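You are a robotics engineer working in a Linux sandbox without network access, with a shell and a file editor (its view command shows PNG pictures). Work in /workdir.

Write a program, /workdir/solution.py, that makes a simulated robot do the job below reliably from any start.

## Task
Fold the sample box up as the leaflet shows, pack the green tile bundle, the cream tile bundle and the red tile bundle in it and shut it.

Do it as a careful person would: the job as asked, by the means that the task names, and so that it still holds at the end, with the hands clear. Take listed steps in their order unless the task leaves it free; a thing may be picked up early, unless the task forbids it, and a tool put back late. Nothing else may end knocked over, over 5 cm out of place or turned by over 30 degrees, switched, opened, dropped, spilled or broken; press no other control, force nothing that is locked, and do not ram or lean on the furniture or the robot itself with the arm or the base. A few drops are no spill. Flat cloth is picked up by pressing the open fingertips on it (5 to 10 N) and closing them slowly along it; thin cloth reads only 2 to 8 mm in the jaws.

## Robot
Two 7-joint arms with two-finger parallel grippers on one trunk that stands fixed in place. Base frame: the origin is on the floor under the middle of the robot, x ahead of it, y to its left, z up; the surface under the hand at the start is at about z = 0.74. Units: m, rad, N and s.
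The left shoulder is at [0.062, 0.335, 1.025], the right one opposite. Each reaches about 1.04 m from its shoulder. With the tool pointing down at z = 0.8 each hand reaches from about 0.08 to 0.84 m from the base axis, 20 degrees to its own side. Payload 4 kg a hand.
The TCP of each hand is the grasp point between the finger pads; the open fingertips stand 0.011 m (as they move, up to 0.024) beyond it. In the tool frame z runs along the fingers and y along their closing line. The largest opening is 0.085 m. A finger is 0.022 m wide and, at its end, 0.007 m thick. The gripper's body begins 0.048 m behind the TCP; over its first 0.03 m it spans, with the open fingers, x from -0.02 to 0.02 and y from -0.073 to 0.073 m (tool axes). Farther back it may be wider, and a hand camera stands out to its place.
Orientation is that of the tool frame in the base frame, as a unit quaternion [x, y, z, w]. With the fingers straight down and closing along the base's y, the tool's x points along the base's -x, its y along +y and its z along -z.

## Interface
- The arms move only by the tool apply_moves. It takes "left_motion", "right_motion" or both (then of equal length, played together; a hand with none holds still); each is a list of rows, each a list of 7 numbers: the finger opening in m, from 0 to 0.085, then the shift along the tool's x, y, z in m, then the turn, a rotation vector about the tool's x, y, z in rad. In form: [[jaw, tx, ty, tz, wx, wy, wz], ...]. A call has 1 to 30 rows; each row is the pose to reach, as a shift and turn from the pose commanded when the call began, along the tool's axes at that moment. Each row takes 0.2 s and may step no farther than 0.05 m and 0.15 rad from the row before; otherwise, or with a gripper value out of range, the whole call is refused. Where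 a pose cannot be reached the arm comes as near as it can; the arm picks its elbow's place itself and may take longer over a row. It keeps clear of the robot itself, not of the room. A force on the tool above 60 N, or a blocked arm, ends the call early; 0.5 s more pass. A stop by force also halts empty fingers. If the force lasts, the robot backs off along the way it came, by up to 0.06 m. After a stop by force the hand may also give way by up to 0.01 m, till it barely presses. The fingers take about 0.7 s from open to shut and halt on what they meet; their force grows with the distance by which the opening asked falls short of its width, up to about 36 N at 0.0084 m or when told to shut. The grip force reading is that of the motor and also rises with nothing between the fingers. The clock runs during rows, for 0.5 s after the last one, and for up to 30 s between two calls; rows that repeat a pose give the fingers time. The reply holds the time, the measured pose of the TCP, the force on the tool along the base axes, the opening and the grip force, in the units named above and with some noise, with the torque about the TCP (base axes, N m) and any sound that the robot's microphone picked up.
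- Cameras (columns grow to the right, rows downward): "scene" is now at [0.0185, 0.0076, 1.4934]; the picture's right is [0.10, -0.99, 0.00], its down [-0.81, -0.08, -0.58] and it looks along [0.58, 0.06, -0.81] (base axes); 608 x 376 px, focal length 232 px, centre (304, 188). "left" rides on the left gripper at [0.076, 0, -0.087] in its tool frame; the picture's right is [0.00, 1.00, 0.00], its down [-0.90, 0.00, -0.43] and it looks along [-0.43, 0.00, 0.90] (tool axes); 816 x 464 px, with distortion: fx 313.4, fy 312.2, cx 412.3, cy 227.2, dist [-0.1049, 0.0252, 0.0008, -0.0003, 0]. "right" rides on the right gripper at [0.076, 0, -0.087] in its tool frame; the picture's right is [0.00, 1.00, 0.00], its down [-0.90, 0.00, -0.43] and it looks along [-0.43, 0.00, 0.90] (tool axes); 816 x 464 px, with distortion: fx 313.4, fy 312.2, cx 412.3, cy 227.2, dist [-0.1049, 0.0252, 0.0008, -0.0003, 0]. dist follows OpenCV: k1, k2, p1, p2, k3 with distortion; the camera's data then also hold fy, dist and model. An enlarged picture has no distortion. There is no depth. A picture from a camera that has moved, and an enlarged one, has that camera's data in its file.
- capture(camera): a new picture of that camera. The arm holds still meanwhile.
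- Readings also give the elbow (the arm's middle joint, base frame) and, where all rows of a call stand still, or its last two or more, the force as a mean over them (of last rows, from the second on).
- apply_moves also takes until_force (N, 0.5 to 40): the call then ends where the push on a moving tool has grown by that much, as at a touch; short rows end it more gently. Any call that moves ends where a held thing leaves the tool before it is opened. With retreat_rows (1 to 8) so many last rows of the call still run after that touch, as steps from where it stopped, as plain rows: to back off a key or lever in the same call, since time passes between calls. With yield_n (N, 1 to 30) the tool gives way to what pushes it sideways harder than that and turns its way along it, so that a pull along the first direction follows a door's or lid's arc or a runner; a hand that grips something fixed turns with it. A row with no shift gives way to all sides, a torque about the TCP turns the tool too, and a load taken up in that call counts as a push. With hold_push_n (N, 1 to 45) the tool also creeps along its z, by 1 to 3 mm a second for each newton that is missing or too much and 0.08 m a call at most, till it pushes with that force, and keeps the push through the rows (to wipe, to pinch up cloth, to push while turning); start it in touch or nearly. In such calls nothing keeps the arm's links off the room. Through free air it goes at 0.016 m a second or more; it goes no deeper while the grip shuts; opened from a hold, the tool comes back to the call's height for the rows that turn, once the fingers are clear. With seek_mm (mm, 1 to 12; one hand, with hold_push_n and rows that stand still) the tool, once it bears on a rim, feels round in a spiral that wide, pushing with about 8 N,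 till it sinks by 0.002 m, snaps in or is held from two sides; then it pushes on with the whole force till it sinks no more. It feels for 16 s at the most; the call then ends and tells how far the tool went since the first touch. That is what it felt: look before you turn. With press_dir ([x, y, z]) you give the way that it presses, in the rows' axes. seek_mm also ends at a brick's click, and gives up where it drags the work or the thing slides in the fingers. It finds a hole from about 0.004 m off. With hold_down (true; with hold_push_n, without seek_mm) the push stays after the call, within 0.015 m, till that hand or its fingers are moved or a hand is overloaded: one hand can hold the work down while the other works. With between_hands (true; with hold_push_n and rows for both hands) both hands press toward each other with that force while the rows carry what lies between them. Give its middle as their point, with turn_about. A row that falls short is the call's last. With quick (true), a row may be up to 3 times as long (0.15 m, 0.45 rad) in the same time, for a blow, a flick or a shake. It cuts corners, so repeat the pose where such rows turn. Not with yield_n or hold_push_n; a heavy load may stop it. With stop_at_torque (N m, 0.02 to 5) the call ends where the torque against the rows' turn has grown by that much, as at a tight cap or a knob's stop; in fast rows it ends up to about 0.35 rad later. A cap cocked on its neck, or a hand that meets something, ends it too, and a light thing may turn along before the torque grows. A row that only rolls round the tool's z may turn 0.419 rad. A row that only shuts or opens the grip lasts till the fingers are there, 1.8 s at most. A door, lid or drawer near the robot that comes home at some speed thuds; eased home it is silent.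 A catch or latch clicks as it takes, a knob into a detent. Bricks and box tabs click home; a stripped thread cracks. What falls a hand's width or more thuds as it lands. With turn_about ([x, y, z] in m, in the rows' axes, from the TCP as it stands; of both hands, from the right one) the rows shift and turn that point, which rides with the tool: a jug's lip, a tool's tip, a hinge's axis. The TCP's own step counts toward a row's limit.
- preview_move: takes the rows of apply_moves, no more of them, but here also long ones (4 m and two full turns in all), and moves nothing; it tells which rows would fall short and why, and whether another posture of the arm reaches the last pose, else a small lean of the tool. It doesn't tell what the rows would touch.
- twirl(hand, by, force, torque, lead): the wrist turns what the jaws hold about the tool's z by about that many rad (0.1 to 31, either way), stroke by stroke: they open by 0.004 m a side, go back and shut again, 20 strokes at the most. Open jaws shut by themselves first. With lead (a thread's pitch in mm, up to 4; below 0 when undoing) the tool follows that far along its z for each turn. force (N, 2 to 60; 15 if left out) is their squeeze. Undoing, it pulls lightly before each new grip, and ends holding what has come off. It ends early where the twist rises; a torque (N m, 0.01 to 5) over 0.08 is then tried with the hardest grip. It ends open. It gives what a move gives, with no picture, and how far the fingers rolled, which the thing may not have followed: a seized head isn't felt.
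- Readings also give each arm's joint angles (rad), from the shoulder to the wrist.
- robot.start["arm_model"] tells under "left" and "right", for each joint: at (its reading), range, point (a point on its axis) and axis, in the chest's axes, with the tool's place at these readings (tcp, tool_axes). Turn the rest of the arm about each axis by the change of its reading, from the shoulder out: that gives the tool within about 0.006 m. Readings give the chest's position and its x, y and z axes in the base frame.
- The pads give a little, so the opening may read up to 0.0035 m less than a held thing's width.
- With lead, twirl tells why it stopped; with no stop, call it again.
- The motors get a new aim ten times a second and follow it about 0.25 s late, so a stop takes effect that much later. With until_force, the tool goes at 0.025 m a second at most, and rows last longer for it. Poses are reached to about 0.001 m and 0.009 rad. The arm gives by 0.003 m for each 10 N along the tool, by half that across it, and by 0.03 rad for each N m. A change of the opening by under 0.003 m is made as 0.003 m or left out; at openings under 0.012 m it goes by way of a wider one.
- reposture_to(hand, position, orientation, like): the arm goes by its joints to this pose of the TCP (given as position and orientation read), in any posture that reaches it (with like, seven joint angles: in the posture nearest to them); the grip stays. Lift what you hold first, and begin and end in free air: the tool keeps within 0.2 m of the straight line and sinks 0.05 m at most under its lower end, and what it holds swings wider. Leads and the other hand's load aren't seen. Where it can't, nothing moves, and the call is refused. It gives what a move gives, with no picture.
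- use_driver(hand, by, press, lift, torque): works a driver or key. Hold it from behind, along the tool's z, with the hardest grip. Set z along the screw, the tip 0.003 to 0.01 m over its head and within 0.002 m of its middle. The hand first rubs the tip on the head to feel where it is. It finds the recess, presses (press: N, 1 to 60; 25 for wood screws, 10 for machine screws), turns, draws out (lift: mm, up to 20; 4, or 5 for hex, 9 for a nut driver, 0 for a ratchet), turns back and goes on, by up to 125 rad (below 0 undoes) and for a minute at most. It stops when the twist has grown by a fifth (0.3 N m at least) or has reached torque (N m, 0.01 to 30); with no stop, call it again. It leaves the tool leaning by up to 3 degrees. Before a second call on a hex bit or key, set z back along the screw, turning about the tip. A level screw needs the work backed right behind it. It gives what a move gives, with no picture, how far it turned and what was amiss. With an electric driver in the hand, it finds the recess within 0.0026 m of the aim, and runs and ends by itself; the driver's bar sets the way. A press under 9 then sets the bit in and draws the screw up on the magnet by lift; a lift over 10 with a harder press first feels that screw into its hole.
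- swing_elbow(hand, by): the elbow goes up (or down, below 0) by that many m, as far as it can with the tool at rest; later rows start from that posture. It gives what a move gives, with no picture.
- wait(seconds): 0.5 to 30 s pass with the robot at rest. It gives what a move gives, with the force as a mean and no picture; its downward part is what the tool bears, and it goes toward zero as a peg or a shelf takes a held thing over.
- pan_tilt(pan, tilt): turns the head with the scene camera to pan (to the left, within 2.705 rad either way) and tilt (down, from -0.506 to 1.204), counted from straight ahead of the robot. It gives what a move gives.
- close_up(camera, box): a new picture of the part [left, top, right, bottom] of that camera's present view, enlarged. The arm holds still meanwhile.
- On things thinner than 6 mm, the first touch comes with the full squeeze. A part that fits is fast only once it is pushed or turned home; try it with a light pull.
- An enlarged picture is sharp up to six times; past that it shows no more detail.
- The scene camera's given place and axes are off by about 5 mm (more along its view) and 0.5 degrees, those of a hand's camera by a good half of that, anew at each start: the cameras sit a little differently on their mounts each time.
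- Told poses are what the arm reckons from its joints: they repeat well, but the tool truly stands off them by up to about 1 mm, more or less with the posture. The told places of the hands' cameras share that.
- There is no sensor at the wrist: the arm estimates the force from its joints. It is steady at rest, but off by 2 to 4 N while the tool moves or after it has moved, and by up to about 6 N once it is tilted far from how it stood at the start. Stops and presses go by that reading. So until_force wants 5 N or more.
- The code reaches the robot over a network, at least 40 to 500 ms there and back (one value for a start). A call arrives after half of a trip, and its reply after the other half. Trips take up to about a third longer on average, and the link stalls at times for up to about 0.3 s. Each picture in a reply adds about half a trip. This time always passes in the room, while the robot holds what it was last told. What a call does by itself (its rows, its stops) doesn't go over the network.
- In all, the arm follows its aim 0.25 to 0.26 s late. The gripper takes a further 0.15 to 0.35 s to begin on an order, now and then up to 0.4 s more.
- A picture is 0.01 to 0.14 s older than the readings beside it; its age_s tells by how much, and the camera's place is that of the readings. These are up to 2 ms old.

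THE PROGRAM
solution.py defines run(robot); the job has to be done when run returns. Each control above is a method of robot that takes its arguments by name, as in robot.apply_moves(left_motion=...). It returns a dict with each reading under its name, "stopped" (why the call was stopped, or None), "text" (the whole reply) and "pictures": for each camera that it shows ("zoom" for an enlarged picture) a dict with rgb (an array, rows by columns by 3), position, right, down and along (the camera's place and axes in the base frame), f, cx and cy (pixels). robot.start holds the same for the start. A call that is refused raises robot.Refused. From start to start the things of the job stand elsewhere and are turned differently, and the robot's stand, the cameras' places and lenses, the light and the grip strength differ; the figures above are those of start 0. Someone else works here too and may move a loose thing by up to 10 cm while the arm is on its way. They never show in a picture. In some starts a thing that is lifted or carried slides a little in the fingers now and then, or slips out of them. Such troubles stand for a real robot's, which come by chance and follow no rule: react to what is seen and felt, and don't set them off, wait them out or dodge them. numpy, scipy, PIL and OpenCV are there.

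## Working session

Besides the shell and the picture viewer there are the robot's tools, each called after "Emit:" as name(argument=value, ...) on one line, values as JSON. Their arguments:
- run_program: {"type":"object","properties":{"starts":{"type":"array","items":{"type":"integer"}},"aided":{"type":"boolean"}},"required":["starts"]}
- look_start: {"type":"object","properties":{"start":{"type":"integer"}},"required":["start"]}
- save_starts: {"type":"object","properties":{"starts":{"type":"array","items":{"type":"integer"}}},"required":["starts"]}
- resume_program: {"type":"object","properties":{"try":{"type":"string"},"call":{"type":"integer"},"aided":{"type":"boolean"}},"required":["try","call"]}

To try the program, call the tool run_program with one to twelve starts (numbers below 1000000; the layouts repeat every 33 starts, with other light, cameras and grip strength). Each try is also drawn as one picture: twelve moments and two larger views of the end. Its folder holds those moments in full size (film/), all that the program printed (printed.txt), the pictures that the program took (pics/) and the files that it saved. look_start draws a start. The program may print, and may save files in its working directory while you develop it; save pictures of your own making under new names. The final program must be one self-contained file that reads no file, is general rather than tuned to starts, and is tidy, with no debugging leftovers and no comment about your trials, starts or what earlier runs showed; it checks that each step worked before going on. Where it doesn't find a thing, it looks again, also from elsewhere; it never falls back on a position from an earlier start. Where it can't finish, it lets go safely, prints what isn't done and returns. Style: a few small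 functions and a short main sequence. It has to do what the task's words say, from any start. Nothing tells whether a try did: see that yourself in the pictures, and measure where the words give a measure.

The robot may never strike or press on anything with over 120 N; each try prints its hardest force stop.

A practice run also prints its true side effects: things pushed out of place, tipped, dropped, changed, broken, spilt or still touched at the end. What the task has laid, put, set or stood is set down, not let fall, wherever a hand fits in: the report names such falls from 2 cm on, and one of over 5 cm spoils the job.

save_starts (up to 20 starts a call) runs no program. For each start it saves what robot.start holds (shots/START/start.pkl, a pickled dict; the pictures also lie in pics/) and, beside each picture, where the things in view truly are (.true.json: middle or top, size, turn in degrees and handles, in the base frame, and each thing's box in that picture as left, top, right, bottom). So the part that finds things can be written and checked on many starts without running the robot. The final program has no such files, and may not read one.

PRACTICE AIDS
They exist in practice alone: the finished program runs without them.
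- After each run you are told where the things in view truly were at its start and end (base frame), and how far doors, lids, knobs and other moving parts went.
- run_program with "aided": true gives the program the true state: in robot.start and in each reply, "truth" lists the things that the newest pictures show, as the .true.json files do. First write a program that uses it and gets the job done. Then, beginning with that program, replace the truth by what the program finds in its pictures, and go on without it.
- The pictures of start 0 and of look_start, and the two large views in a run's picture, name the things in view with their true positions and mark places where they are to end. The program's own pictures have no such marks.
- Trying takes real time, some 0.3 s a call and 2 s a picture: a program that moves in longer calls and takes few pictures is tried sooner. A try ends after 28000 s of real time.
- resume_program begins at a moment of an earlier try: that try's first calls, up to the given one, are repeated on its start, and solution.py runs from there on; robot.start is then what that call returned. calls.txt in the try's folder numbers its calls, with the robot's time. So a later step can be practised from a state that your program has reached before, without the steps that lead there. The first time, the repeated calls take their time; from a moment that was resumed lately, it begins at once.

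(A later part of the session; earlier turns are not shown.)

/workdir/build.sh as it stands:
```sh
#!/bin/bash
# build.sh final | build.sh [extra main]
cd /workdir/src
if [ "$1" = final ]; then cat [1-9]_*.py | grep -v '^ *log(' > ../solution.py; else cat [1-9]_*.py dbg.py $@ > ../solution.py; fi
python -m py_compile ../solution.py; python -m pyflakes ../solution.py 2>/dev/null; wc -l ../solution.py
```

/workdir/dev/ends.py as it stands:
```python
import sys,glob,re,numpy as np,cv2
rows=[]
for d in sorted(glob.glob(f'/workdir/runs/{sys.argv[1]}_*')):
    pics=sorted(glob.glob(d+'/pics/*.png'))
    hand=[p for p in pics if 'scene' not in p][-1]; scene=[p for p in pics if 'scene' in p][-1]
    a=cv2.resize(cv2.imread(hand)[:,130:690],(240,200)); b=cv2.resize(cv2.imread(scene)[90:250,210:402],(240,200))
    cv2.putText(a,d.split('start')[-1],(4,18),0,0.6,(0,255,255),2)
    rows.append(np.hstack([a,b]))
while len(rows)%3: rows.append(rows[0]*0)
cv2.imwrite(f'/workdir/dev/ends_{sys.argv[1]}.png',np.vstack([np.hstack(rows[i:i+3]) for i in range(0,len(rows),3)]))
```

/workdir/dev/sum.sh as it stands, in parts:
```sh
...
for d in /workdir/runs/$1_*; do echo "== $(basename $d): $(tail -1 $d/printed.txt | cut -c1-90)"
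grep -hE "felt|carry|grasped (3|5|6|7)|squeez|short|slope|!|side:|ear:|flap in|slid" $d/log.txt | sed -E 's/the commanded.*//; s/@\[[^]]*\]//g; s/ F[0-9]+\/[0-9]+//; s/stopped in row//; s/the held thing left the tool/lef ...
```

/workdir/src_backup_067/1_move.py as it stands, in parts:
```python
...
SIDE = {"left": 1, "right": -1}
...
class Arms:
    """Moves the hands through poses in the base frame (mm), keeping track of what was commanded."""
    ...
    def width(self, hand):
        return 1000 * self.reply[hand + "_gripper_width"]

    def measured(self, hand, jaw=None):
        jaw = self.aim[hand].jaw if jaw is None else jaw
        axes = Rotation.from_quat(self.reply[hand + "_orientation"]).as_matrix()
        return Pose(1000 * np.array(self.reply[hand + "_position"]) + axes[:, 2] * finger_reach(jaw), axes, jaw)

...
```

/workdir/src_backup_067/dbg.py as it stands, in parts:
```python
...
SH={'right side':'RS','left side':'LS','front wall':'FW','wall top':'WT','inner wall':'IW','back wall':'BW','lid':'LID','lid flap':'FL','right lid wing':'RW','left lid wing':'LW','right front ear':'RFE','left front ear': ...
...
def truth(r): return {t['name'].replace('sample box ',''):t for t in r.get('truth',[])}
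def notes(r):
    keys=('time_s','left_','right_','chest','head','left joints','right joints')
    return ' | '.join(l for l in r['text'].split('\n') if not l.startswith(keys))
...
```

Emit:
run_program(starts=[122,123,124,125,126,127,128,129,130,131,132])

```text
start 122: the program ran to its end; ended at 745 s after 281 calls; force stops 0; side effects: none; picture: runs/070_start122/film.png
truly, at the start (base frame, m): sample box middle [0.625, -0.031, 0.741], turned -178.0 degrees; green tile bundle middle [0.747, 0.242, 0.749], turned -41.0 degrees; sample box inside top [0.625, -0.032, 0.743], turned -178.0 degrees; cream tile bundle middle [0.608, 0.424, 0.749], turned 103.0 degrees; red tile bundle middle [0.657, -0.402, 0.749], turned 80.0 degrees; sample box right back ear middle [0.521, -0.145, 0.741], turned to 0.0 degrees (shut 90.0, open 0.0); sample box right lid wing middle [0.534, -0.256, 0.741], turned to 0.0 degrees (shut 90.0, open 0.0); sample box back wall middle [0.628, -0.143, 0.741], turned to -0.0 degrees (shut 90.0, open 0.0); sample box lid middle [0.631, -0.25, 0.741], turned to 0.0 degrees (shut 90.0, open 0.0); sample box right side middle [0.517, -0.034, 0.741], turned to -0.0 degrees (shut 90.0, open 0.0); sample box right front ear middle [0.514, 0.079, 0.741], turned to -0.0 degrees (shut 90.0, open 0.0); sample box inner wall middle [0.62, 0.139, 0.741], turned to -0.0 degrees (shut 90.0, open 0.0); sample box lid flap middle [0.634, -0.352, 0.741], turned to 0.0 degrees (shut 90.0, open 0.0); sample box wall top middle [0.621, 0.11, 0.741], turned to -0.0 degrees (shut 90.0, open 0.0); sample box left back ear middle [0.735, -0.139, 0.741], turned to 0.0 degrees (shut 90.0, open 0.0); sample box left lid wing middle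 [0.728, -0.25, 0.741], turned to 0.0 degrees (shut 90.0, open 0.0)
truly, at the end (base frame, m): sample box middle [0.467, 0.072, 0.741], turned 180.0 degrees; green tile bundle middle [0.497, 0.094, 0.752], turned 0.0 degrees; sample box inside top [0.467, 0.07, 0.743], turned 180.0 degrees; cream tile bundle middle [0.439, 0.093, 0.752], turned 90.0 degrees
truly, parts that move: sample box right back ear turns from 90 (shut) to 0 (open) degrees: 0 at the start, -33.6 to 147.2 on the way, 89.5 at the end; sample box right lid wing turns from 90 (shut) to 0 (open) degrees: 0 at the start, 0 to 160.2 on the way, 94.9 at the end; sample box back wall turns from 90 (shut) to 0 (open) degrees: -0 at the start, -1.7 to 90.5 on the way, 87.7 at the end; sample box lid turns from 90 (shut) to 0 (open) degrees: 0 at the start, -2.2 to 94.6 on the way, 94.6 at the end; sample box right side turns from 90 (shut) to 0 (open) degrees: -0 at the start, -0.5 to 148.1 on the way, 90 at the end; sample box right front ear turns from 90 (shut) to 0 (open) degrees: -0 at the start, -33.6 to 145.3 on the way, 89.6 at the end; sample box inner wall turns from 90 (shut) to 0 (open) degrees: -0 at the start, -0 to 109.4 on the way, 90.6 at the end; sample box lid flap turns from 90 (shut) to 0 (open) degrees: 0 at the start, 0 to 100.2 on the way, 85.1 at the end
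The box is folded, packed and shut.

start 123: the program ran to its end; ended at 710 s after 267 calls; force stops 0; side effects: none; picture: runs/070_start123/film.png
truly, at the start (base frame, m): sample box middle [0.504, -0.037, 0.741], turned -27.0 degrees; green tile bundle middle [0.48, 0.26, 0.749], turned 46.0 degrees; sample box inside top [0.505, -0.036, 0.743], turned -27.0 degrees; cream tile bundle middle [0.423, 0.36, 0.749], turned -177.0 degrees; red tile bundle middle [0.539, -0.416, 0.749], turned -13.0 degrees; sample box front wall middle [0.454, -0.138, 0.741], turned to -0.0 degrees (shut 90.0, open 0.0); sample box wall top middle [0.441, -0.163, 0.741], turned to -0.0 degrees (shut 90.0, open 0.0); sample box inner wall middle [0.428, -0.189, 0.741], turned to -0.0 degrees (shut 90.0, open 0.0); sample box left front ear middle [0.358, -0.09, 0.741], turned to -0.0 degrees (shut 90.0, open 0.0); sample box right front ear middle [0.549, -0.186, 0.741], turned to -0.0 degrees (shut 90.0, open 0.0); sample box left side middle [0.409, 0.011, 0.741], turned to -0.0 degrees (shut 90.0, open 0.0); sample box left lid wing middle [0.518, 0.205, 0.741], turned to 0.0 degrees (shut 90.0, open 0.0); sample box right side middle [0.6, -0.086, 0.741], turned to -0.0 degrees (shut 90.0, open 0.0); sample box lid flap middle [0.649, 0.25, 0.741], turned to 0.0 degrees (shut 90.0, open 0.0); sample box lid middle [0.603, 0.158, 0.741], turned to 0.0 degrees (shut 90.0, open 0.0); sample box back wall middle [0.555, 0.063, 0.741], turned to -0.0 degrees (shut 90.0, open 0.0)
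truly, at the end (base frame, m): sample box middle [0.432, -0.071, 0.741], turned 0.0 degrees; green tile bundle middle [0.463, -0.092, 0.752], turned 0.0 degrees; sample box inside top [0.432, -0.069, 0.743], turned 0.0 degrees; cream tile bundle middle [0.402, -0.093, 0.752], turned -180.0 degrees
truly, parts that move: sample box front wall turns from 90 (shut) to 0 (open) degrees: -0 at the start, -0 to 90.6 on the way, 89.5 at the end; sample box wall top turns from 90 (shut) to 0 (open) degrees: -0 at the start, -0 to 98.4 on the way, 92.2 at the end; sample box inner wall turns from 90 (shut) to 0 (open) degrees: -0 at the start, -0 to 108.3 on the way, 87 at the end; sample box left front ear turns from 90 (shut) to 0 (open) degrees: -0 at the start, -28.2 to 150.3 on the way, 89.6 at the end; sample box right front ear turns from 90 (shut) to 0 (open) degrees: -0 at the start, -27.9 to 145.3 on the way, 89.6 at the end; sample box left side turns from 90 (shut) to 0 (open) degrees: -0 at the start, -0.4 to 146.9 on the way, 89.6 at the end; sample box left lid wing turns from 90 (shut) to 0 (open) degrees: 0 at the start, 0 to 161.9 on the way, 96.4 at the end; sample box right side turns from 90 (shut) to 0 (open) degrees: -0 at the start, -0 to 146.8 on the way, 89.6 at the end
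The box is folded, packed and shut.

start 124: the program ran to its end; ended at 343 s after 170 calls; force stops 0; side effects: none; picture: runs/070_start124/film.png
truly, at the start (base frame, m): sample box middle [0.61, 0.013, 0.741], turned -160.0 degrees; green tile bundle middle [0.669, 0.279, 0.749], turned -53.0 degrees; sample box inside top [0.611, 0.012, 0.743], turned -160.0 degrees; cream tile bundle middle [0.554, 0.417, 0.749], turned -36.0 degrees; red tile bundle middle [0.503, -0.413, 0.749], turned 114.0 degrees; sample box right back ear middle [0.548, -0.128, 0.741], turned to 0.0 degrees (shut 90.0, open 0.0); sample box right side middle [0.509, -0.023, 0.741], turned to -0.0 degrees (shut 90.0, open 0.0); sample box inner wall middle [0.552, 0.173, 0.741], turned to -0.0 degrees (shut 90.0, open 0.0); sample box back wall middle [0.649, -0.092, 0.741], turned to -0.0 degrees (shut 90.0, open 0.0); sample box right lid wing middle [0.596, -0.229, 0.741], turned to 0.0 degrees (shut 90.0, open 0.0); sample box wall top middle [0.562, 0.146, 0.741], turned to -0.0 degrees (shut 90.0, open 0.0); sample box lid middle [0.685, -0.193, 0.741], turned to 0.0 degrees (shut 90.0, open 0.0); sample box front wall middle [0.571, 0.119, 0.741], turned to -0.0 degrees (shut 90.0, open 0.0); sample box left front ear middle [0.672, 0.156, 0.741], turned to -0.0 degrees (shut 90.0, open 0.0); sample box right front ear middle [0.471, 0.082, 0.741], turned to -0.0 degrees (shut 90.0, open 0.0); sample box left back ear middle [0.749, -0.055, 0.741], turned to 0.0 degrees (shut 90.0, open 0.0)
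truly, at the end (base frame, m): sample box middle [0.417, 0.069, 0.742], turned 180.0 degrees; green tile bundle middle [0.723, 0.275, 0.749], turned -53.0 degrees; sample box inside top [0.417, 0.067, 0.743], turned 180.0 degrees; cream tile bundle middle [0.618, 0.424, 0.749], turned -35.0 degrees; red tile bundle middle [0.651, -0.41, 0.749], turned 113.0 degrees; sample box inner wall middle [0.417, 0.161, 0.792], turned to 63.2 degrees (shut 90.0, open 0.0); sample box wall top middle [0.417, 0.186, 0.785], turned to 54.9 degrees (shut 90.0, open 0.0); sample box left front ear middle [0.47, 0.154, 0.768], turned to 86.1 degrees (shut 90.0, open 0.0); sample box right front ear middle [0.364, 0.154, 0.768], turned to 86.1 degrees (shut 90.0, open 0.0); sample box right side middle [0.335, 0.069, 0.767], turned to 88.4 degrees (shut 90.0, open 0.0); sample box right back ear middle [0.327, -0.041, 0.767], turned to -16.0 degrees (shut 90.0, open 0.0); sample box front wall middle [0.417, 0.172, 0.762], turned to 51.7 degrees (shut 90.0, open 0.0); sample box left side middle [0.5, 0.069, 0.767], turned to 88.3 degrees (shut 90.0, open 0.0); sample box back wall middle [0.417, -0.043, 0.742], turned to -0.0 degrees (shut 90.0, open 0.0); sample box left back ear middle [0.506, -0.042, 0.767], turned to -13.2 degrees (shut 90.0, open 0.0); sample box right lid wing middle [0.32, -0.153, 0.741], turned to -0.0 degrees (shut 90.0, open 0.0)
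truly, parts that move: sample box right back ear turns from 90 (shut) to 0 (open) degrees: 0 at the start, -33.8 to 0.1 on the way, -16 at the end; sample box right side turns from 90 (shut) to 0 (open) degrees: -0 at the start, -0 to 148.2 on the way, 88.4 at the end; sample box inner wall turns from 90 (shut) to 0 (open) degrees: -0 at the start, -0 to 110 on the way, 63.2 at the end; sample box back wall turns from 90 (shut) to 0 (open) degrees: -0 at the start, -0.9 to 14.4 on the way, -0 at the end; sample box right lid wing turns from 90 (shut) to 0 (open) degrees: 0 at the start, 0 to 0 on the way, -0 at the end; sample box wall top turns from 90 (shut) to 0 (open) degrees: -0 at the start, -0 to 98.3 on the way, 54.9 at the end; sample box lid turns from 90 (shut) to 0 (open) degrees: 0 at the start, -0.2 to 0.2 on the way, 0 at the end; sample box front wall turns from 90 (shut) to 0 (open) degrees: -0 at the start, -0 to 90.6 on the way, 51.7 at the end
Stopped because the front wall's tabs have not clicked into their slots. Not done: folding the box, packing the tile bundles, shutting the lid.

start 125: the program ran to its end; ended at 686 s after 271 calls; force stops 0; side effects: none; picture: runs/070_start125/film.png
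truly, at the start (base frame, m): sample box middle [0.663, -0.06, 0.741], turned 174.0 degrees; green tile bundle middle [0.845, 0.181, 0.749], turned -108.0 degrees; sample box inside top [0.662, -0.062, 0.743], turned 174.0 degrees; cream tile bundle middle [0.73, 0.237, 0.749], turned 117.0 degrees; red tile bundle middle [0.585, -0.474, 0.749], turned -171.0 degrees; sample box right front ear middle [0.567, 0.062, 0.741], turned to -0.0 degrees (shut 90.0, open 0.0); sample box right lid wing middle [0.544, -0.272, 0.741], turned to 0.0 degrees (shut 90.0, open 0.0); sample box inner wall middle [0.679, 0.109, 0.741], turned to -0.0 degrees (shut 90.0, open 0.0); sample box wall top middle [0.676, 0.08, 0.741], turned to -0.0 degrees (shut 90.0, open 0.0); sample box right back ear middle [0.545, -0.161, 0.741], turned to 0.0 degrees (shut 90.0, open 0.0); sample box front wall middle [0.673, 0.052, 0.741], turned to -0.0 degrees (shut 90.0, open 0.0); sample box lid middle [0.641, -0.278, 0.741], turned to 0.0 degrees (shut 90.0, open 0.0); sample box right side middle [0.556, -0.05, 0.741], turned to -0.0 degrees (shut 90.0, open 0.0); sample box back wall middle [0.652, -0.172, 0.741], turned to -0.0 degrees (shut 90.0, open 0.0); sample box lid flap middle [0.631, -0.38, 0.741], turned to 0.0 degrees (shut 90.0, open 0.0); sample box left front ear middle [0.78, 0.041, 0.741], turned to -0.0 degrees (shut 90.0, open 0.0)
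truly, at the end (base frame, m): sample box middle [0.571, 0.071, 0.741], turned 180.0 degrees; green tile bundle middle [0.604, 0.094, 0.752], turned -89.0 degrees; sample box inside top [0.571, 0.07, 0.743], turned 180.0 degrees; cream tile bundle middle [0.545, 0.093, 0.752], turned 91.0 degrees
truly, parts that move: sample box right front ear turns from 90 (shut) to 0 (open) degrees: -0 at the start, -26.3 to 143.8 on the way, 89.6 at the end; sample box right lid wing turns from 90 (shut) to 0 (open) degrees: 0 at the start, 0 to 162.9 on the way, 94.8 at the end; sample box inner wall turns from 90 (shut) to 0 (open) degrees: -0 at the start, -0 to 108 on the way, 93.4 at the end; sample box wall top turns from 90 (shut) to 0 (open) degrees: -0 at the start, -0 to 98.3 on the way, 85.8 at the end; sample box right back ear turns from 90 (shut) to 0 (open) degrees: 0 at the start, -26.3 to 146.2 on the way, 89.4 at the end; sample box front wall turns from 90 (shut) to 0 (open) degrees: -0 at the start, -0 to 90.6 on the way, 89.5 at the end; sample box lid turns from 90 (shut) to 0 (open) degrees: 0 at the start, -2 to 94.2 on the way, 94.2 at the end; sample box right side turns from 90 (shut) to 0 (open) degrees: -0 at the start, -0 to 145.6 on the way, 89.6 at the end
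The box is folded, packed and shut.

start 126: the program ran to its end; ended at 764 s after 280 calls; force stops 0; side effects: none; picture: runs/070_start126/film.png
truly, at the start (base frame, m): sample box middle [0.573, 0.073, 0.741], turned -171.0 degrees; green tile bundle middle [0.854, 0.324, 0.749], turned 88.0 degrees; sample box inside top [0.574, 0.071, 0.743], turned -171.0 degrees; cream tile bundle middle [0.453, 0.341, 0.749], turned 39.0 degrees; red tile bundle middle [0.572, -0.436, 0.749], turned -88.0 degrees; sample box inner wall middle [0.545, 0.24, 0.741], turned to -0.0 degrees (shut 90.0, open 0.0); sample box wall top middle [0.55, 0.212, 0.741], turned to -0.0 degrees (shut 90.0, open 0.0); sample box right front ear middle [0.449, 0.166, 0.741], turned to -0.0 degrees (shut 90.0, open 0.0); sample box front wall middle [0.555, 0.184, 0.741], turned to -0.0 degrees (shut 90.0, open 0.0); sample box right lid wing middle [0.514, -0.163, 0.741], turned to 0.0 degrees (shut 90.0, open 0.0); sample box right back ear middle [0.486, -0.055, 0.741], turned to 0.0 degrees (shut 90.0, open 0.0); sample box lid middle [0.609, -0.143, 0.741], turned to 0.0 degrees (shut 90.0, open 0.0); sample box left front ear middle [0.66, 0.201, 0.741], turned to -0.0 degrees (shut 90.0, open 0.0); sample box back wall middle [0.592, -0.038, 0.741], turned to -0.0 degrees (shut 90.0, open 0.0); sample box right side middle [0.468, 0.055, 0.741], turned to -0.0 degrees (shut 90.0, open 0.0); sample box lid flap middle [0.626, -0.244, 0.741], turned to 0.0 degrees (shut 90.0, open 0.0)
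truly, at the end (base frame, m): sample box middle [0.472, 0.071, 0.741], turned 180.0 degrees; green tile bundle middle [0.501, 0.094, 0.752], turned 90.0 degrees; sample box inside top [0.472, 0.069, 0.743], turned 180.0 degrees; cream tile bundle middle [0.441, 0.093, 0.752], turned 0.0 degrees
truly, parts that move: sample box inner wall turns from 90 (shut) to 0 (open) degrees: -0 at the start, -0 to 107.6 on the way, 90.2 at the end; sample box wall top turns from 90 (shut) to 0 (open) degrees: -0 at the start, -0 to 98 on the way, 89 at the end; sample box right front ear turns from 90 (shut) to 0 (open) degrees: -0 at the start, -28 to 149.2 on the way, 89.6 at the end; sample box front wall turns from 90 (shut) to 0 (open) degrees: -0 at the start, -0 to 90.6 on the way, 89.4 at the end; sample box right lid wing turns from 90 (shut) to 0 (open) degrees: 0 at the start, -0.3 to 161.5 on the way, 94.8 at the end; sample box right back ear turns from 90 (shut) to 0 (open) degrees: 0 at the start, -28 to 147.5 on the way, 89.5 at the end; sample box lid turns from 90 (shut) to 0 (open) degrees: 0 at the start, -2.2 to 94.1 on the way, 94.1 at the end; sample box left front ear turns from 90 (shut) to 0 (open) degrees: -0 at the start, -27.9 to 144.2 on the way, 89.6 at the end
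The box is folded, packed and shut.

start 127: the program ran to its end; ended at 731 s after 275 calls; force stops 0; side effects: none; picture: runs/070_start127/film.png
truly, at the start (base frame, m): sample box middle [0.536, -0.075, 0.741], turned -26.0 degrees; green tile bundle middle [0.453, 0.371, 0.749], turned 170.0 degrees; sample box inside top [0.537, -0.074, 0.743], turned -26.0 degrees; cream tile bundle middle [0.605, 0.429, 0.749], turned -114.0 degrees; red tile bundle middle [0.451, -0.377, 0.749], turned -44.0 degrees; sample box left lid wing middle [0.547, 0.167, 0.741], turned to 0.0 degrees (shut 90.0, open 0.0); sample box lid flap middle [0.677, 0.214, 0.741], turned to 0.0 degrees (shut 90.0, open 0.0); sample box front wall middle [0.487, -0.176, 0.741], turned to -0.0 degrees (shut 90.0, open 0.0); sample box wall top middle [0.475, -0.202, 0.741], turned to -0.0 degrees (shut 90.0, open 0.0); sample box inner wall middle [0.462, -0.228, 0.741], turned to -0.0 degrees (shut 90.0, open 0.0); sample box right front ear middle [0.583, -0.223, 0.741], turned to -0.0 degrees (shut 90.0, open 0.0); sample box lid middle [0.632, 0.122, 0.741], turned to 0.0 degrees (shut 90.0, open 0.0); sample box left front ear middle [0.391, -0.13, 0.741], turned to -0.0 degrees (shut 90.0, open 0.0); sample box right side middle [0.633, -0.122, 0.741], turned to -0.0 degrees (shut 90.0, open 0.0); sample box left side middle [0.44, -0.029, 0.741], turned to -0.0 degrees (shut 90.0, open 0.0); sample box left back ear middle [0.489, 0.072, 0.741], turned to 0.0 degrees (shut 90.0, open 0.0)
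truly, at the end (base frame, m): sample box middle [0.422, -0.07, 0.741], turned 0.0 degrees; green tile bundle middle [0.452, -0.093, 0.752], turned -180.0 degrees; sample box inside top [0.422, -0.069, 0.743], turned 0.0 degrees; cream tile bundle middle [0.391, -0.093, 0.752], turned -90.0 degrees
truly, parts that move: sample box left lid wing turns from 90 (shut) to 0 (open) degrees: 0 at the start, -0.1 to 160 on the way, 95.5 at the end; sample box lid flap turns from 90 (shut) to 0 (open) degrees: 0 at the start, -0.2 to 101.2 on the way, 85.5 at the end; sample box front wall turns from 90 (shut) to 0 (open) degrees: -0 at the start, -0 to 90.5 on the way, 89.5 at the end; sample box wall top turns from 90 (shut) to 0 (open) degrees: -0 at the start, -0 to 98.3 on the way, 91.7 at the end; sample box inner wall turns from 90 (shut) to 0 (open) degrees: -0 at the start, -0 to 108.3 on the way, 87.5 at the end; sample box right front ear turns from 90 (shut) to 0 (open) degrees: -0 at the start, -31.7 to 143.5 on the way, 89.6 at the end; sample box lid turns from 90 (shut) to 0 (open) degrees: 0 at the start, -2.3 to 94.2 on the way, 94.2 at the end; sample box left front ear turns from 90 (shut) to 0 (open) degrees: -0 at the start, -41.5 to 148.4 on the way, 89.6 at the end
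The box is folded, packed and shut.

start 128: the program ran to its end; ended at 641 s after 258 calls; force stops 0; side effects: none; picture: runs/070_start128/film.png
truly, at the start (base frame, m): sample box middle [0.529, 0.062, 0.741], turned 14.0 degrees; green tile bundle middle [0.627, 0.485, 0.749], turned 30.0 degrees; sample box inside top [0.528, 0.064, 0.743], turned 14.0 degrees; cream tile bundle middle [0.761, 0.361, 0.749], turned -22.0 degrees; red tile bundle middle [0.703, 0.098, 0.749], turned 78.0 degrees; sample box lid flap middle [0.451, 0.374, 0.741], turned to 0.0 degrees (shut 90.0, open 0.0); sample box right lid wing middle [0.569, 0.302, 0.741], turned to 0.0 degrees (shut 90.0, open 0.0); sample box left side middle [0.425, 0.036, 0.741], turned to -0.0 degrees (shut 90.0, open 0.0); sample box left front ear middle [0.452, -0.073, 0.741], turned to -0.0 degrees (shut 90.0, open 0.0); sample box lid middle [0.475, 0.275, 0.741], turned to 0.0 degrees (shut 90.0, open 0.0); sample box left back ear middle [0.398, 0.145, 0.741], turned to 0.0 degrees (shut 90.0, open 0.0); sample box front wall middle [0.556, -0.047, 0.741], turned to -0.0 degrees (shut 90.0, open 0.0); sample box wall top middle [0.563, -0.075, 0.741], turned to -0.0 degrees (shut 90.0, open 0.0); sample box inner wall middle [0.57, -0.102, 0.741], turned to -0.0 degrees (shut 90.0, open 0.0); sample box left lid wing middle [0.381, 0.255, 0.741], turned to 0.0 degrees (shut 90.0, open 0.0); sample box back wall middle [0.501, 0.171, 0.741], turned to -0.0 degrees (shut 90.0, open 0.0)
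truly, at the end (base frame, m): sample box middle [0.471, -0.071, 0.741], turned 0.0 degrees; green tile bundle middle [0.504, -0.092, 0.752], turned 0.0 degrees; sample box inside top [0.471, -0.069, 0.743], turned 0.0 degrees; cream tile bundle middle [0.443, -0.092, 0.752], turned 0.0 degrees; red tile bundle middle [0.471, -0.032, 0.752], turned 0.0 degrees
truly, parts that move: sample box lid flap turns from 90 (shut) to 0 (open) degrees: 0 at the start, 0 to 100.2 on the way, 85.4 at the end; sample box right lid wing turns from 90 (shut) to 0 (open) degrees: 0 at the start, 0 to 160.2 on the way, 95.2 at the end; sample box left side turns from 90 (shut) to 0 (open) degrees: -0 at the start, -0.4 to 149 on the way, 89.7 at the end; sample box left front ear turns from 90 (shut) to 0 (open) degrees: -0 at the start, -37.6 to 147.5 on the way, 89.6 at the end; sample box lid turns from 90 (shut) to 0 (open) degrees: 0 at the start, -1.5 to 94.3 on the way, 94.3 at the end; sample box left back ear turns from 90 (shut) to 0 (open) degrees: 0 at the start, -37.5 to 145.7 on the way, 89.5 at the end; sample box front wall turns from 90 (shut) to 0 (open) degrees: -0 at the start, -0 to 90.6 on the way, 89.4 at the end; sample box wall top turns from 90 (shut) to 0 (open) degrees: -0 at the start, -0.1 to 98.2 on the way, 89.7 at the end
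The box is folded, packed and shut.

start 129: the program ran to its end; ended at 680 s after 259 calls; force stops 0; side effects: none; picture: runs/070_start129/film.png
truly, at the start (base frame, m): sample box middle [0.654, 0.19, 0.741], turned 167.0 degrees; green tile bundle middle [0.739, 0.431, 0.749], turned 79.0 degrees; sample box inside top [0.654, 0.188, 0.743], turned 167.0 degrees; cream tile bundle middle [0.639, 0.45, 0.749], turned 71.0 degrees; red tile bundle middle [0.819, -0.201, 0.749], turned 168.0 degrees; sample box right front ear middle [0.575, 0.324, 0.741], turned to -0.0 degrees (shut 90.0, open 0.0); sample box right side middle [0.55, 0.214, 0.741], turned to -0.0 degrees (shut 90.0, open 0.0); sample box inner wall middle [0.692, 0.355, 0.741], turned to -0.0 degrees (shut 90.0, open 0.0); sample box wall top middle [0.686, 0.327, 0.741], turned to -0.0 degrees (shut 90.0, open 0.0); sample box front wall middle [0.679, 0.299, 0.741], turned to -0.0 degrees (shut 90.0, open 0.0); sample box right lid wing middle [0.51, -0.005, 0.741], turned to 0.0 degrees (shut 90.0, open 0.0); sample box right back ear middle [0.525, 0.105, 0.741], turned to 0.0 degrees (shut 90.0, open 0.0); sample box left front ear middle [0.784, 0.275, 0.741], turned to -0.0 degrees (shut 90.0, open 0.0); sample box lid middle [0.605, -0.024, 0.741], turned to 0.0 degrees (shut 90.0, open 0.0); sample box lid flap middle [0.582, -0.123, 0.741], turned to 0.0 degrees (shut 90.0, open 0.0); sample box back wall middle [0.629, 0.08, 0.741], turned to -0.0 degrees (shut 90.0, open 0.0)
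truly, at the end (base frame, m): sample box middle [0.577, 0.071, 0.741], turned 180.0 degrees; green tile bundle middle [0.607, 0.092, 0.752], turned 90.0 degrees; sample box inside top [0.577, 0.069, 0.743], turned 180.0 degrees; cream tile bundle middle [0.546, 0.092, 0.752], turned 90.0 degrees
truly, parts that move: sample box right front ear turns from 90 (shut) to 0 (open) degrees: -0 at the start, -27.9 to 146.5 on the way, 89.6 at the end; sample box right side turns from 90 (shut) to 0 (open) degrees: -0 at the start, -0.1 to 146.8 on the way, 89.6 at the end; sample box inner wall turns from 90 (shut) to 0 (open) degrees: -0 at the start, -0 to 108 on the way, 92.3 at the end; sample box wall top turns from 90 (shut) to 0 (open) degrees: -0 at the start, -0 to 98.3 on the way, 86.9 at the end; sample box front wall turns from 90 (shut) to 0 (open) degrees: -0 at the start, -0 to 90.7 on the way, 89.4 at the end; sample box right lid wing turns from 90 (shut) to 0 (open) degrees: 0 at the start, 0 to 161 on the way, 94.6 at the end; sample box right back ear turns from 90 (shut) to 0 (open) degrees: 0 at the start, -27.9 to 146.5 on the way, 89.5 at the end; sample box left front ear turns from 90 (shut) to 0 (open) degrees: -0 at the start, -22.6 to 144.2 on the way, 89.6 at the end
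The box is folded, packed and shut.

start 130: the program ran to its end; ended at 700 s after 289 calls; force stops 0; side effects: none; picture: runs/070_start130/film.png
truly, at the start (base frame, m): sample box middle [0.683, 0.217, 0.741], turned 166.0 degrees; green tile bundle middle [0.722, 0.506, 0.749], turned 153.0 degrees; sample box inside top [0.682, 0.216, 0.743], turned 166.0 degrees; cream tile bundle middle [0.819, 0.421, 0.749], turned 20.0 degrees; red tile bundle middle [0.915, -0.238, 0.749], turned 180.0 degrees; sample box right lid wing middle [0.535, 0.024, 0.741], turned to 0.0 degrees (shut 90.0, open 0.0); sample box right side middle [0.579, 0.243, 0.741], turned to -0.0 degrees (shut 90.0, open 0.0); sample box right front ear middle [0.606, 0.352, 0.741], turned to -0.0 degrees (shut 90.0, open 0.0); sample box right back ear middle [0.552, 0.134, 0.741], turned to 0.0 degrees (shut 90.0, open 0.0); sample box lid flap middle [0.605, -0.095, 0.741], turned to 0.0 degrees (shut 90.0, open 0.0); sample box lid middle [0.63, 0.004, 0.741], turned to 0.0 degrees (shut 90.0, open 0.0); sample box front wall middle [0.71, 0.326, 0.741], turned to -0.0 degrees (shut 90.0, open 0.0); sample box wall top middle [0.717, 0.354, 0.741], turned to -0.0 degrees (shut 90.0, open 0.0); sample box inner wall middle [0.724, 0.382, 0.741], turned to -0.0 degrees (shut 90.0, open 0.0); sample box back wall middle [0.656, 0.108, 0.741], turned to -0.0 degrees (shut 90.0, open 0.0)
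truly, at the end (base frame, m): sample box middle [0.624, 0.071, 0.741], turned -180.0 degrees; green tile bundle middle [0.656, 0.093, 0.752], turned 180.0 degrees; sample box inside top [0.624, 0.069, 0.743], turned -180.0 degrees; cream tile bundle middle [0.593, 0.092, 0.752], turned 0.0 degrees
truly, parts that move: sample box right lid wing turns from 90 (shut) to 0 (open) degrees: 0 at the start, -0.2 to 158.7 on the way, 94.5 at the end; sample box right side turns from 90 (shut) to 0 (open) degrees: -0 at the start, -0 to 143.2 on the way, 90.4 at the end; sample box right front ear turns from 90 (shut) to 0 (open) degrees: -0 at the start, -19.5 to 148.8 on the way, 89.6 at the end; sample box right back ear turns from 90 (shut) to 0 (open) degrees: 0 at the start, -19.5 to 147.1 on the way, 89.5 at the end; sample box lid flap turns from 90 (shut) to 0 (open) degrees: 0 at the start, 0 to 100.7 on the way, 87.5 at the end; sample box lid turns from 90 (shut) to 0 (open) degrees: 0 at the start, -2.3 to 92.4 on the way, 92.4 at the end; sample box front wall turns from 90 (shut) to 0 (open) degrees: -0 at the start, -0 to 90.7 on the way, 89.5 at the end; sample box wall top turns from 90 (shut) to 0 (open) degrees: -0 at the start, -0 to 98 on the way, 86.4 at the end
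The box is folded, packed and shut.

start 131: the program ran to its end; ended at 720 s after 274 calls; force stops 0; side effects: none; picture: runs/070_start131/film.png
truly, at the start (base frame, m): sample box middle [0.658, 0.109, 0.741], turned 169.0 degrees; green tile bundle middle [0.71, 0.413, 0.749], turned -111.0 degrees; sample box inside top [0.657, 0.108, 0.743], turned 169.0 degrees; cream tile bundle middle [0.508, 0.341, 0.749], turned 63.0 degrees; red tile bundle middle [0.78, -0.273, 0.749], turned 170.0 degrees; sample box right lid wing middle [0.519, -0.09, 0.741], turned to 0.0 degrees (shut 90.0, open 0.0); sample box right back ear middle [0.531, 0.021, 0.741], turned to 0.0 degrees (shut 90.0, open 0.0); sample box right front ear middle [0.575, 0.241, 0.741], turned to -0.0 degrees (shut 90.0, open 0.0); sample box right side middle [0.552, 0.13, 0.741], turned to -0.0 degrees (shut 90.0, open 0.0); sample box lid middle [0.614, -0.106, 0.741], turned to 0.0 degrees (shut 90.0, open 0.0); sample box back wall middle [0.635, -0.001, 0.741], turned to -0.0 degrees (shut 90.0, open 0.0); sample box inner wall middle [0.691, 0.276, 0.741], turned to -0.0 degrees (shut 90.0, open 0.0); sample box lid flap middle [0.594, -0.206, 0.741], turned to 0.0 degrees (shut 90.0, open 0.0); sample box wall top middle [0.685, 0.248, 0.741], turned to -0.0 degrees (shut 90.0, open 0.0); sample box front wall middle [0.68, 0.219, 0.741], turned to -0.0 degrees (shut 90.0, open 0.0)
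truly, at the end (base frame, m): sample box middle [0.523, 0.072, 0.741], turned -180.0 degrees; green tile bundle middle [0.558, 0.095, 0.752], turned -90.0 degrees; sample box inside top [0.523, 0.07, 0.743], turned -180.0 degrees; cream tile bundle middle [0.497, 0.094, 0.752], turned 0.0 degrees
truly, parts that move: sample box right lid wing turns from 90 (shut) to 0 (open) degrees: 0 at the start, 0 to 159.3 on the way, 94.5 at the end; sample box right back ear turns from 90 (shut) to 0 (open) degrees: 0 at the start, -27.9 to 143.9 on the way, 89.4 at the end; sample box right front ear turns from 90 (shut) to 0 (open) degrees: -0 at the start, -27.9 to 147.6 on the way, 89.6 at the end; sample box right side turns from 90 (shut) to 0 (open) degrees: -0 at the start, -0.2 to 146.8 on the way, 89.7 at the end; sample box lid turns from 90 (shut) to 0 (open) degrees: 0 at the start, -1.8 to 93.7 on the way, 93.7 at the end; sample box back wall turns from 90 (shut) to 0 (open) degrees: -0 at the start, -1.7 to 90.5 on the way, 87.6 at the end; sample box inner wall turns from 90 (shut) to 0 (open) degrees: -0 at the start, -0 to 107.9 on the way, 91.1 at the end; sample box lid flap turns from 90 (shut) to 0 (open) degrees: 0 at the start, 0 to 101.5 on the way, 86.1 at the end
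The box is folded, packed and shut.

start 132: the program ran to its end; ended at 736 s after 259 calls; force stops 0; side effects: none; picture: runs/070_start132/film.png
truly, at the start (base frame, m): sample box middle [0.551, 0.044, 0.741], turned 148.0 degrees; green tile bundle middle [0.548, 0.461, 0.749], turned -99.0 degrees; sample box inside top [0.55, 0.042, 0.743], turned 148.0 degrees; cream tile bundle middle [0.664, 0.295, 0.749], turned 109.0 degrees; red tile bundle middle [0.703, -0.346, 0.749], turned -168.0 degrees; sample box right front ear middle [0.519, 0.196, 0.741], turned to -0.0 degrees (shut 90.0, open 0.0); sample box right side middle [0.459, 0.1, 0.741], turned to -0.0 degrees (shut 90.0, open 0.0); sample box lid middle [0.436, -0.143, 0.741], turned to 0.0 degrees (shut 90.0, open 0.0); sample box wall top middle [0.625, 0.164, 0.741], turned to -0.0 degrees (shut 90.0, open 0.0); sample box front wall middle [0.61, 0.139, 0.741], turned to -0.0 degrees (shut 90.0, open 0.0); sample box inner wall middle [0.64, 0.188, 0.741], turned to 0.0 degrees (shut 90.0, open 0.0); sample box back wall middle [0.492, -0.052, 0.741], turned to -0.0 degrees (shut 90.0, open 0.0); sample box right lid wing middle [0.352, -0.095, 0.741], turned to 0.0 degrees (shut 90.0, open 0.0); sample box right back ear middle [0.401, 0.005, 0.741], turned to 0.0 degrees (shut 90.0, open 0.0); sample box left lid wing middle [0.516, -0.197, 0.741], turned to 0.0 degrees (shut 90.0, open 0.0); sample box left back ear middle [0.583, -0.108, 0.741], turned to 0.0 degrees (shut 90.0, open 0.0)
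truly, at the end (base frame, m): sample box middle [0.42, 0.072, 0.741], turned -180.0 degrees; green tile bundle middle [0.45, 0.094, 0.752], turned -90.0 degrees; sample box inside top [0.42, 0.07, 0.743], turned -180.0 degrees; cream tile bundle middle [0.39, 0.093, 0.752], turned 90.0 degrees
truly, parts that move: sample box right front ear turns from 90 (shut) to 0 (open) degrees: -0 at the start, -31.6 to 148.6 on the way, 89.6 at the end; sample box right side turns from 90 (shut) to 0 (open) degrees: -0 at the start, -0.3 to 147.6 on the way, 89.4 at the end; sample box lid turns from 90 (shut) to 0 (open) degrees: 0 at the start, -1.8 to 93 on the way, 93 at the end; sample box wall top turns from 90 (shut) to 0 (open) degrees: -0 at the start, -0 to 98.1 on the way, 90.8 at the end; sample box front wall turns from 90 (shut) to 0 (open) degrees: -0 at the start, -0 to 90.6 on the way, 89.4 at the end; sample box inner wall turns from 90 (shut) to 0 (open) degrees: 0 at the start, 0 to 107.9 on the way, 88.4 at the end; sample box back wall turns from 90 (shut) to 0 (open) degrees: -0 at the start, -0 to 90.5 on the way, 87.6 at the end; sample box right lid wing turns from 90 (shut) to 0 (open) degrees: 0 at the start, -0.5 to 159.6 on the way, 95 at the end
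The box is folded, packed and shut.
```

```bash
cd /workdir && cp solution.py final_070.py && tail -42 runs/070_start124/calls.txt | tr '\n' '|'; ls runs/070_start124/film; python dev/ends.py 069; python dev/ends.py 070; python - <<'EOF'
import cv2,numpy as np
a=cv2.imread('/workdir/dev/ends_069.png'); b=cv2.imread('/workdir/dev/ends_070.png')
cv2.imwrite('/workdir/dev/ends_both.png',cv2.resize(np.vstack([a,b]),None,fx=0.75,fy=0.75,interpolation=cv2.INTER_AREA))
EOF
```

```text
129 261.9 s apply_moves|130 263.7 s apply_moves|131 265.1 s apply_moves|132 267.7 s apply_moves|133 268.5 s apply_moves|134 270.3 s apply_moves|135 274.4 s apply_moves|136 284.9 s wait|137 286.6 s apply_moves|138 287.6 s apply_moves|139 290.2 s apply_moves|140 292.4 s apply_moves|141 294.0 s apply_moves|142 296.8 s apply_moves|143 302.3 s apply_moves|144 303.5 s apply_moves|145 307.3 s apply_moves|146 308.4 s apply_moves|147 309.7 s apply_moves|148 310.8 s apply_moves|149 311.8 s apply_moves|150 313.3 s apply_moves|151 314.9 s apply_moves|152 316.1 s apply_moves|153 317.4 s apply_moves|154 318.9 s apply_moves|155 320.8 s apply_moves|156 321.6 s apply_moves|157 322.9 s apply_moves|158 324.2 s apply_moves|159 325.6 s apply_moves|160 327.2 s apply_moves|161 328.9 s apply_moves|162 329.9 s apply_moves|163 331.4 s apply_moves|164 333.2 s apply_moves|165 335.7 s apply_moves|166 336.5 s apply_moves|167 338.1 s apply_moves|168 339.7 s apply_moves|169 341.6 s apply_moves|170 343.4 s apply_moves|00_0s.png
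01_18s.png
02_34s.png
03_58s.png
04_75s.png
05_96s.png
06_114s.png
07_143s.png
08_176s.png
09_235s.png
10_285s.png
11_343s.png
```

View /workdir/dev/ends_both.png

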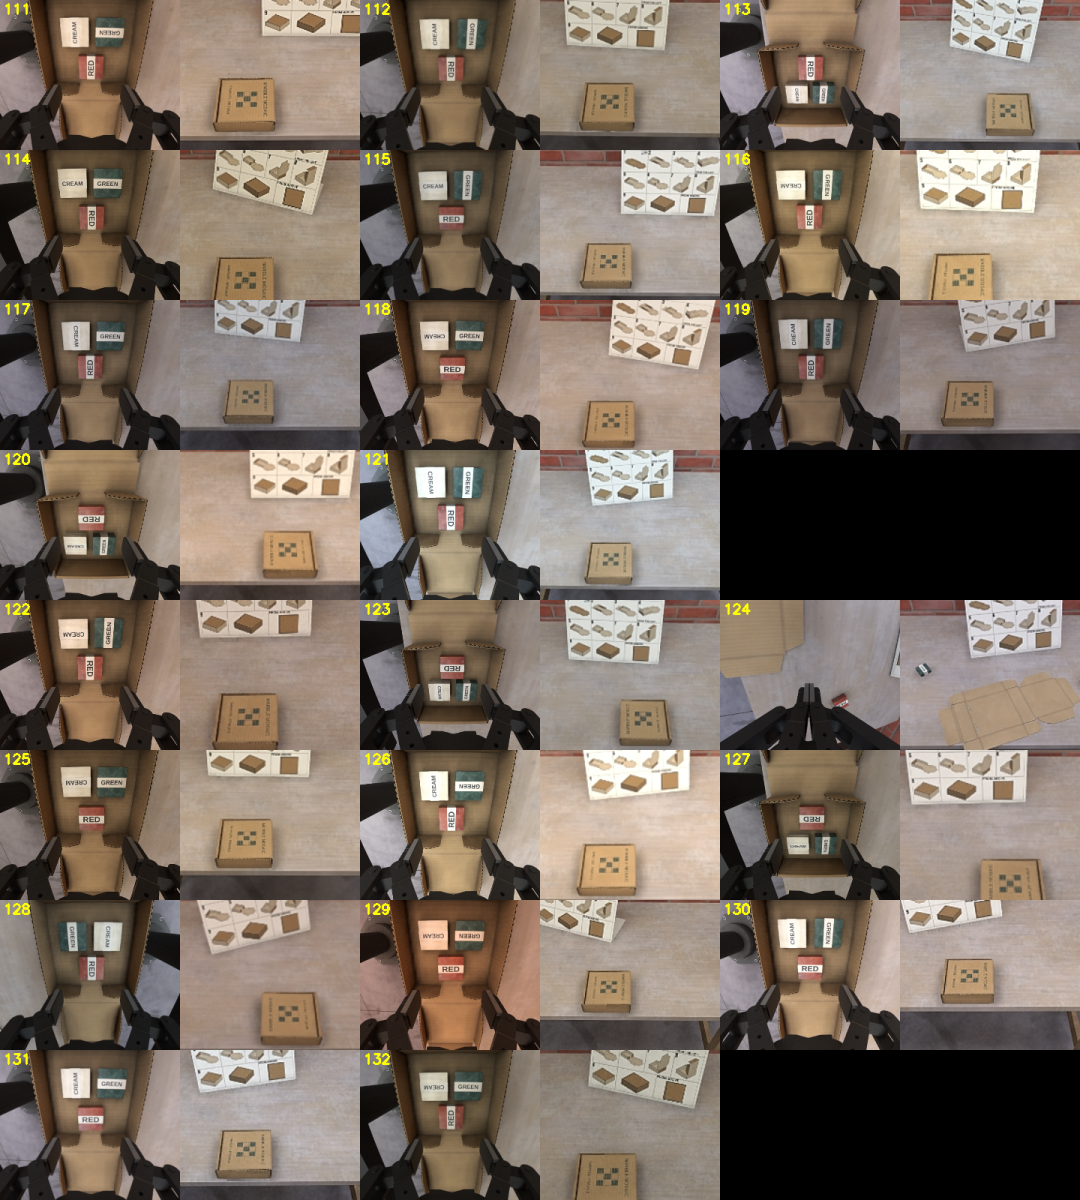

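```bash
cd /workdir && cat > src/x6.py <<'EOF'
def run(robot):
    arms=Arms(robot); r=robot.start
    T=truth(r)
    print(notes(r)[:200]); print({SH[k]:round(t['now'],1) for k,t in T.items() if 'now' in t and k in SH})
    b=T.get('sample box'); print(b and (b['centre'],b['yaw'],b['tilt']))
    for h in SIDE: print(h,arms.measured(h,arms.width(h)).tip,arms.width(h),r[h+'_force'],r[h+'_grip_force'],arms.measured(h).axes[:,2]*100)
EOF
./build.sh x6.py
```

```text
1288 ../solution.py
```

Emit:
resume_program(try="070_start124", call=160, aided=true)

```text
start 124: the program ran to its end; ended at 327 s after 0 calls; force stops 0; side effects: sb box front is still touched; sb box inner is still touched; sb box right side is still touched; picture: runs/071_start124/film.png
truly, at the start (base frame, m): sample box middle [0.61, 0.013, 0.741], turned -160.0 degrees; green tile bundle middle [0.669, 0.279, 0.749], turned -53.0 degrees; sample box inside top [0.611, 0.012, 0.743], turned -160.0 degrees; cream tile bundle middle [0.554, 0.417, 0.749], turned -36.0 degrees; red tile bundle middle [0.503, -0.413, 0.749], turned 114.0 degrees; sample box right back ear middle [0.548, -0.128, 0.741], turned to 0.0 degrees (shut 90.0, open 0.0); sample box right side middle [0.509, -0.023, 0.741], turned to -0.0 degrees (shut 90.0, open 0.0); sample box inner wall middle [0.552, 0.173, 0.741], turned to -0.0 degrees (shut 90.0, open 0.0); sample box back wall middle [0.649, -0.092, 0.741], turned to -0.0 degrees (shut 90.0, open 0.0); sample box right lid wing middle [0.596, -0.229, 0.741], turned to 0.0 degrees (shut 90.0, open 0.0); sample box wall top middle [0.562, 0.146, 0.741], turned to -0.0 degrees (shut 90.0, open 0.0); sample box lid middle [0.685, -0.193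, 0.741], turned to 0.0 degrees (shut 90.0, open 0.0); sample box front wall middle [0.571, 0.119, 0.741], turned to -0.0 degrees (shut 90.0, open 0.0); sample box left front ear middle [0.672, 0.156, 0.741], turned to -0.0 degrees (shut 90.0, open 0.0); sample box right front ear middle [0.471, 0.082, 0.741], turned to -0.0 degrees (shut 90.0, open 0.0); sample box left back ear middle [0.749, -0.055, 0.741], turned to 0.0 degrees (shut 90.0, open 0.0)
truly, at the end (base frame, m): sample box middle [0.417, 0.069, 0.743], turned -180.0 degrees; green tile bundle middle [0.723, 0.275, 0.749], turned -53.0 degrees; sample box inside top [0.417, 0.067, 0.744], turned -180.0 degrees; cream tile bundle middle [0.618, 0.424, 0.749], turned -35.0 degrees; red tile bundle middle [0.651, -0.41, 0.749], turned 113.0 degrees; sample box inner wall middle [0.416, 0.149, 0.771], turned to 110.0 degrees (shut 90.0, open 0.0); sample box front wall middle [0.416, 0.156, 0.768], turned to 90.0 degrees (shut 90.0, open 0.0); sample box wall top middle [0.415, 0.152, 0.795], turned to 70.2 degrees (shut 90.0, open 0.0); sample box left front ear middle [0.468, 0.153, 0.77], turned to 89.6 degrees (shut 90.0, open 0.0); sample box right front ear middle [0.365, 0.152, 0.766], turned to 89.6 degrees (shut 90.0, open 0.0); sample box right side middle [0.335, 0.069, 0.766], turned to 91.7 degrees (shut 90.0, open 0.0); sample box right back ear middle [0.328, -0.042, 0.766], turned to -16.0 degrees (shut 90.0, open 0.0); sample box back wall middle [0.417, -0.043, 0.743], turned to 0.0 degrees (shut 90.0, open 0.0); sample box left side middle [0.498, 0.069, 0.771], turned to 89.6 degrees (shut 90.0, open 0.0); sample box right lid wing middle [0.321, -0.154, 0.74], turned to -0.0 degrees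 (shut 90.0, open 0.0); sample box left back ear middle [0.505, -0.042, 0.771], turned to -13.2 degrees (shut 90.0, open 0.0)
truly, parts that move: sample box right back ear turns from 90 (shut) to 0 (open) degrees: 0 at the start, -33.8 to 0.1 on the way, -16 at the end; sample box right side turns from 90 (shut) to 0 (open) degrees: -0 at the start, -0 to 148.2 on the way, 91.7 at the end; sample box inner wall turns from 90 (shut) to 0 (open) degrees: -0 at the start, -0 to 110 on the way, 110 at the end; sample box back wall turns from 90 (shut) to 0 (open) degrees: -0 at the start, -0.9 to 14.4 on the way, 0 at the end; sample box right lid wing turns from 90 (shut) to 0 (open) degrees: 0 at the start, 0 to 0 on the way, -0 at the end; sample box wall top turns from 90 (shut) to 0 (open) degrees: -0 at the start, -0 to 98.3 on the way, 70.2 at the end; sample box lid turns from 90 (shut) to 0 (open) degrees: 0 at the start, -0.2 to 0.2 on the way, -0.1 at the end; sample box front wall turns from 90 (shut) to 0 (open) degrees: -0 at the start, -0 to 90.6 on the way, 90 at the end

{'IW': 110.0, 'FW': 90.0, 'WT': 70.2, 'LFE': 89.6, 'RFE': 89.6, 'RS': 91.7, 'RBE': -16.0, 'BW': 0.0, 'LS': 89.6, 'RW': -0.0, 'LBE': -13.2}
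([0.417, 0.069, 0.743], -180.0, 2)
left [417.1 153.1 749.2] 9.1 [-0.2, -0.8, 1.0] 36.4 [   0.    -0.2 -100. ]
right [335.6  20.  756.7] 2.8 [1.9, 0.8, 2.3] 34.6 [  0.1  24.3 -97. ]
```

```bash
cd /workdir && for d in runs/067_* runs/063_start{0,17,2,26,64} runs/054_*; do echo "$(basename $d) $(sed -n '/ drooped/,/ pressed/p' $d/log.txt | sed -E 's/the commanded.*//; s/ +/ /g; s/^ ?[0-9]+ //; s/stopped in row//; s/the held thing left the tool/left/; s/[LR][FB]E=-?[0-9]+//g' | cut -c1-75| tr '\n' '|')"; done
```

```text
067_start31 drooped: IW=47  LS=90  WT=98 @[629 70 -91 0]|squeezed 9.2: IW=109 WT=71|free: IW=101 WT=78| ~ 281 heard: click, click|pressed: IW=93 WT=86 F17/5|
067_start35 drooped: IW=47  RS=90 WT=98|squeezed 9.2: IW=108  WT=72 @[516 -70 90 0]|free: IW=101 WT=78| ~ 282 heard: click, click|pressed: IW=91 WT=88 F4/22|
067_start48 drooped: IW=50 WT=98|squeezed 9.3: IW=108 WT=72|free: IW=101 WT=78| ~ 309 heard: click, click|pressed: IW=85 WT=94 F24/5|
067_start72 drooped: IW=47  LS=90  WT=98 F6/8|squeezed 9.2: IW=108 WT=72|free: IW=101 WT=78| ~ 326 heard: click, click|pressed: IW=91 WT=88 F19/5|
063_start0 drooped: IW=54  LS=90 WT=96 F2/8|squeezed 9.2: IW=108 WT=72 @[425 71 -90 0]|free: IW=101 WT=78| ~ 232 heard: click, click|pressed: IW=86 WT=94 F23/4|
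063_start17 drooped: IW=50 LS=90 WT=98 @[423 70 -90 0]|squeezed 9.2: IW=109 WT=72 F3/7|free: IW=102 WT=77| ~ 316 heard: click, click|pressed: IW=89 WT=90 F26/6|
063_start2 drooped: IW=46  RS=91 WT=98|squeezed 9.4: IW=108 WT=72 @[523 -69 90 0]|free: IW=101 WT=78| ~ 283 heard: click, click|pressed: IW=93 WT=87 F5/20|
063_start26 drooped: IW=49  LS=90  WT=98 @[575 68 -91 0]| ! 263  1 (left hand): left; |squeezed 9.3: IW=108 WT=72|free: IW=101 WT=78 @[573 68 -90 0]| ~ 276 heard: click, click|pressed: IW=93 WT=86 F21/3|
063_start64 drooped: IW=48  LS=90  WT=98 @[626 70 -90 0]| ! 270  1 (left hand): left; |squeezed 9.1: IW=107 WT=73|free: IW=101 LS=89 WT=78| ~ 282 heard: click, click|pressed: IW=95 WT=84 F17/6|
054_start21 drooped: IW=48  RS=90 WT=98 @[515 -70 90 0]|squeezed 9.2: IW=108 WT=73|free: IW=101 WT=78 @[515 -72 90 0]| ~ 272 heard: click, click|pressed: IW=88 WT=91 F6/22|
054_start23 drooped: IW=48  LS=90  WT=98 @[468 69 -90 0]| ! 268  1 (left hand): left; |squeezed 9.2: IW=107 WT=73|free: IW=102 WT=77| ~ 280 heard: click, click|pressed: IW=89 WT=90 F24/4|
054_start33 drooped: IW=44 LS=90 WT=97 @[422 70 -90 0]| ! 242  3 (left hand): left; |squeezed 9.2: IW=108 WT=73|free: IW=101 WT=78| ~ 259 heard: click, click|pressed: IW=88 WT=91 F24/5|
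054_start35 drooped: IW=46  RS=90 WT=98 @[517 -70 90 0]| ! 268  3 (right hand): left; |squeezed 9.2: IW=108 WT=72|free: IW=101 WT=78| ~ 287 heard: click, click|pressed: IW=90 WT=89 F5/23|
054_start57 drooped: IW=47  RS=90 WT=98|squeezed 9.3: IW=108 WT=72 @[423 -70 90 0]|free: IW=101 WT=78| ~ 272 heard: click, click|pressed: IW=89 WT=90 F4/25|
054_start68 drooped: IW=48  RS=90 WT=98|squeezed 9.1: IW=108 WT=72 @[519 -70 90 0]|free: IW=101 WT=78| ~ 270 heard: click, click|pressed: IW=92 WT=88 F4/20|
```

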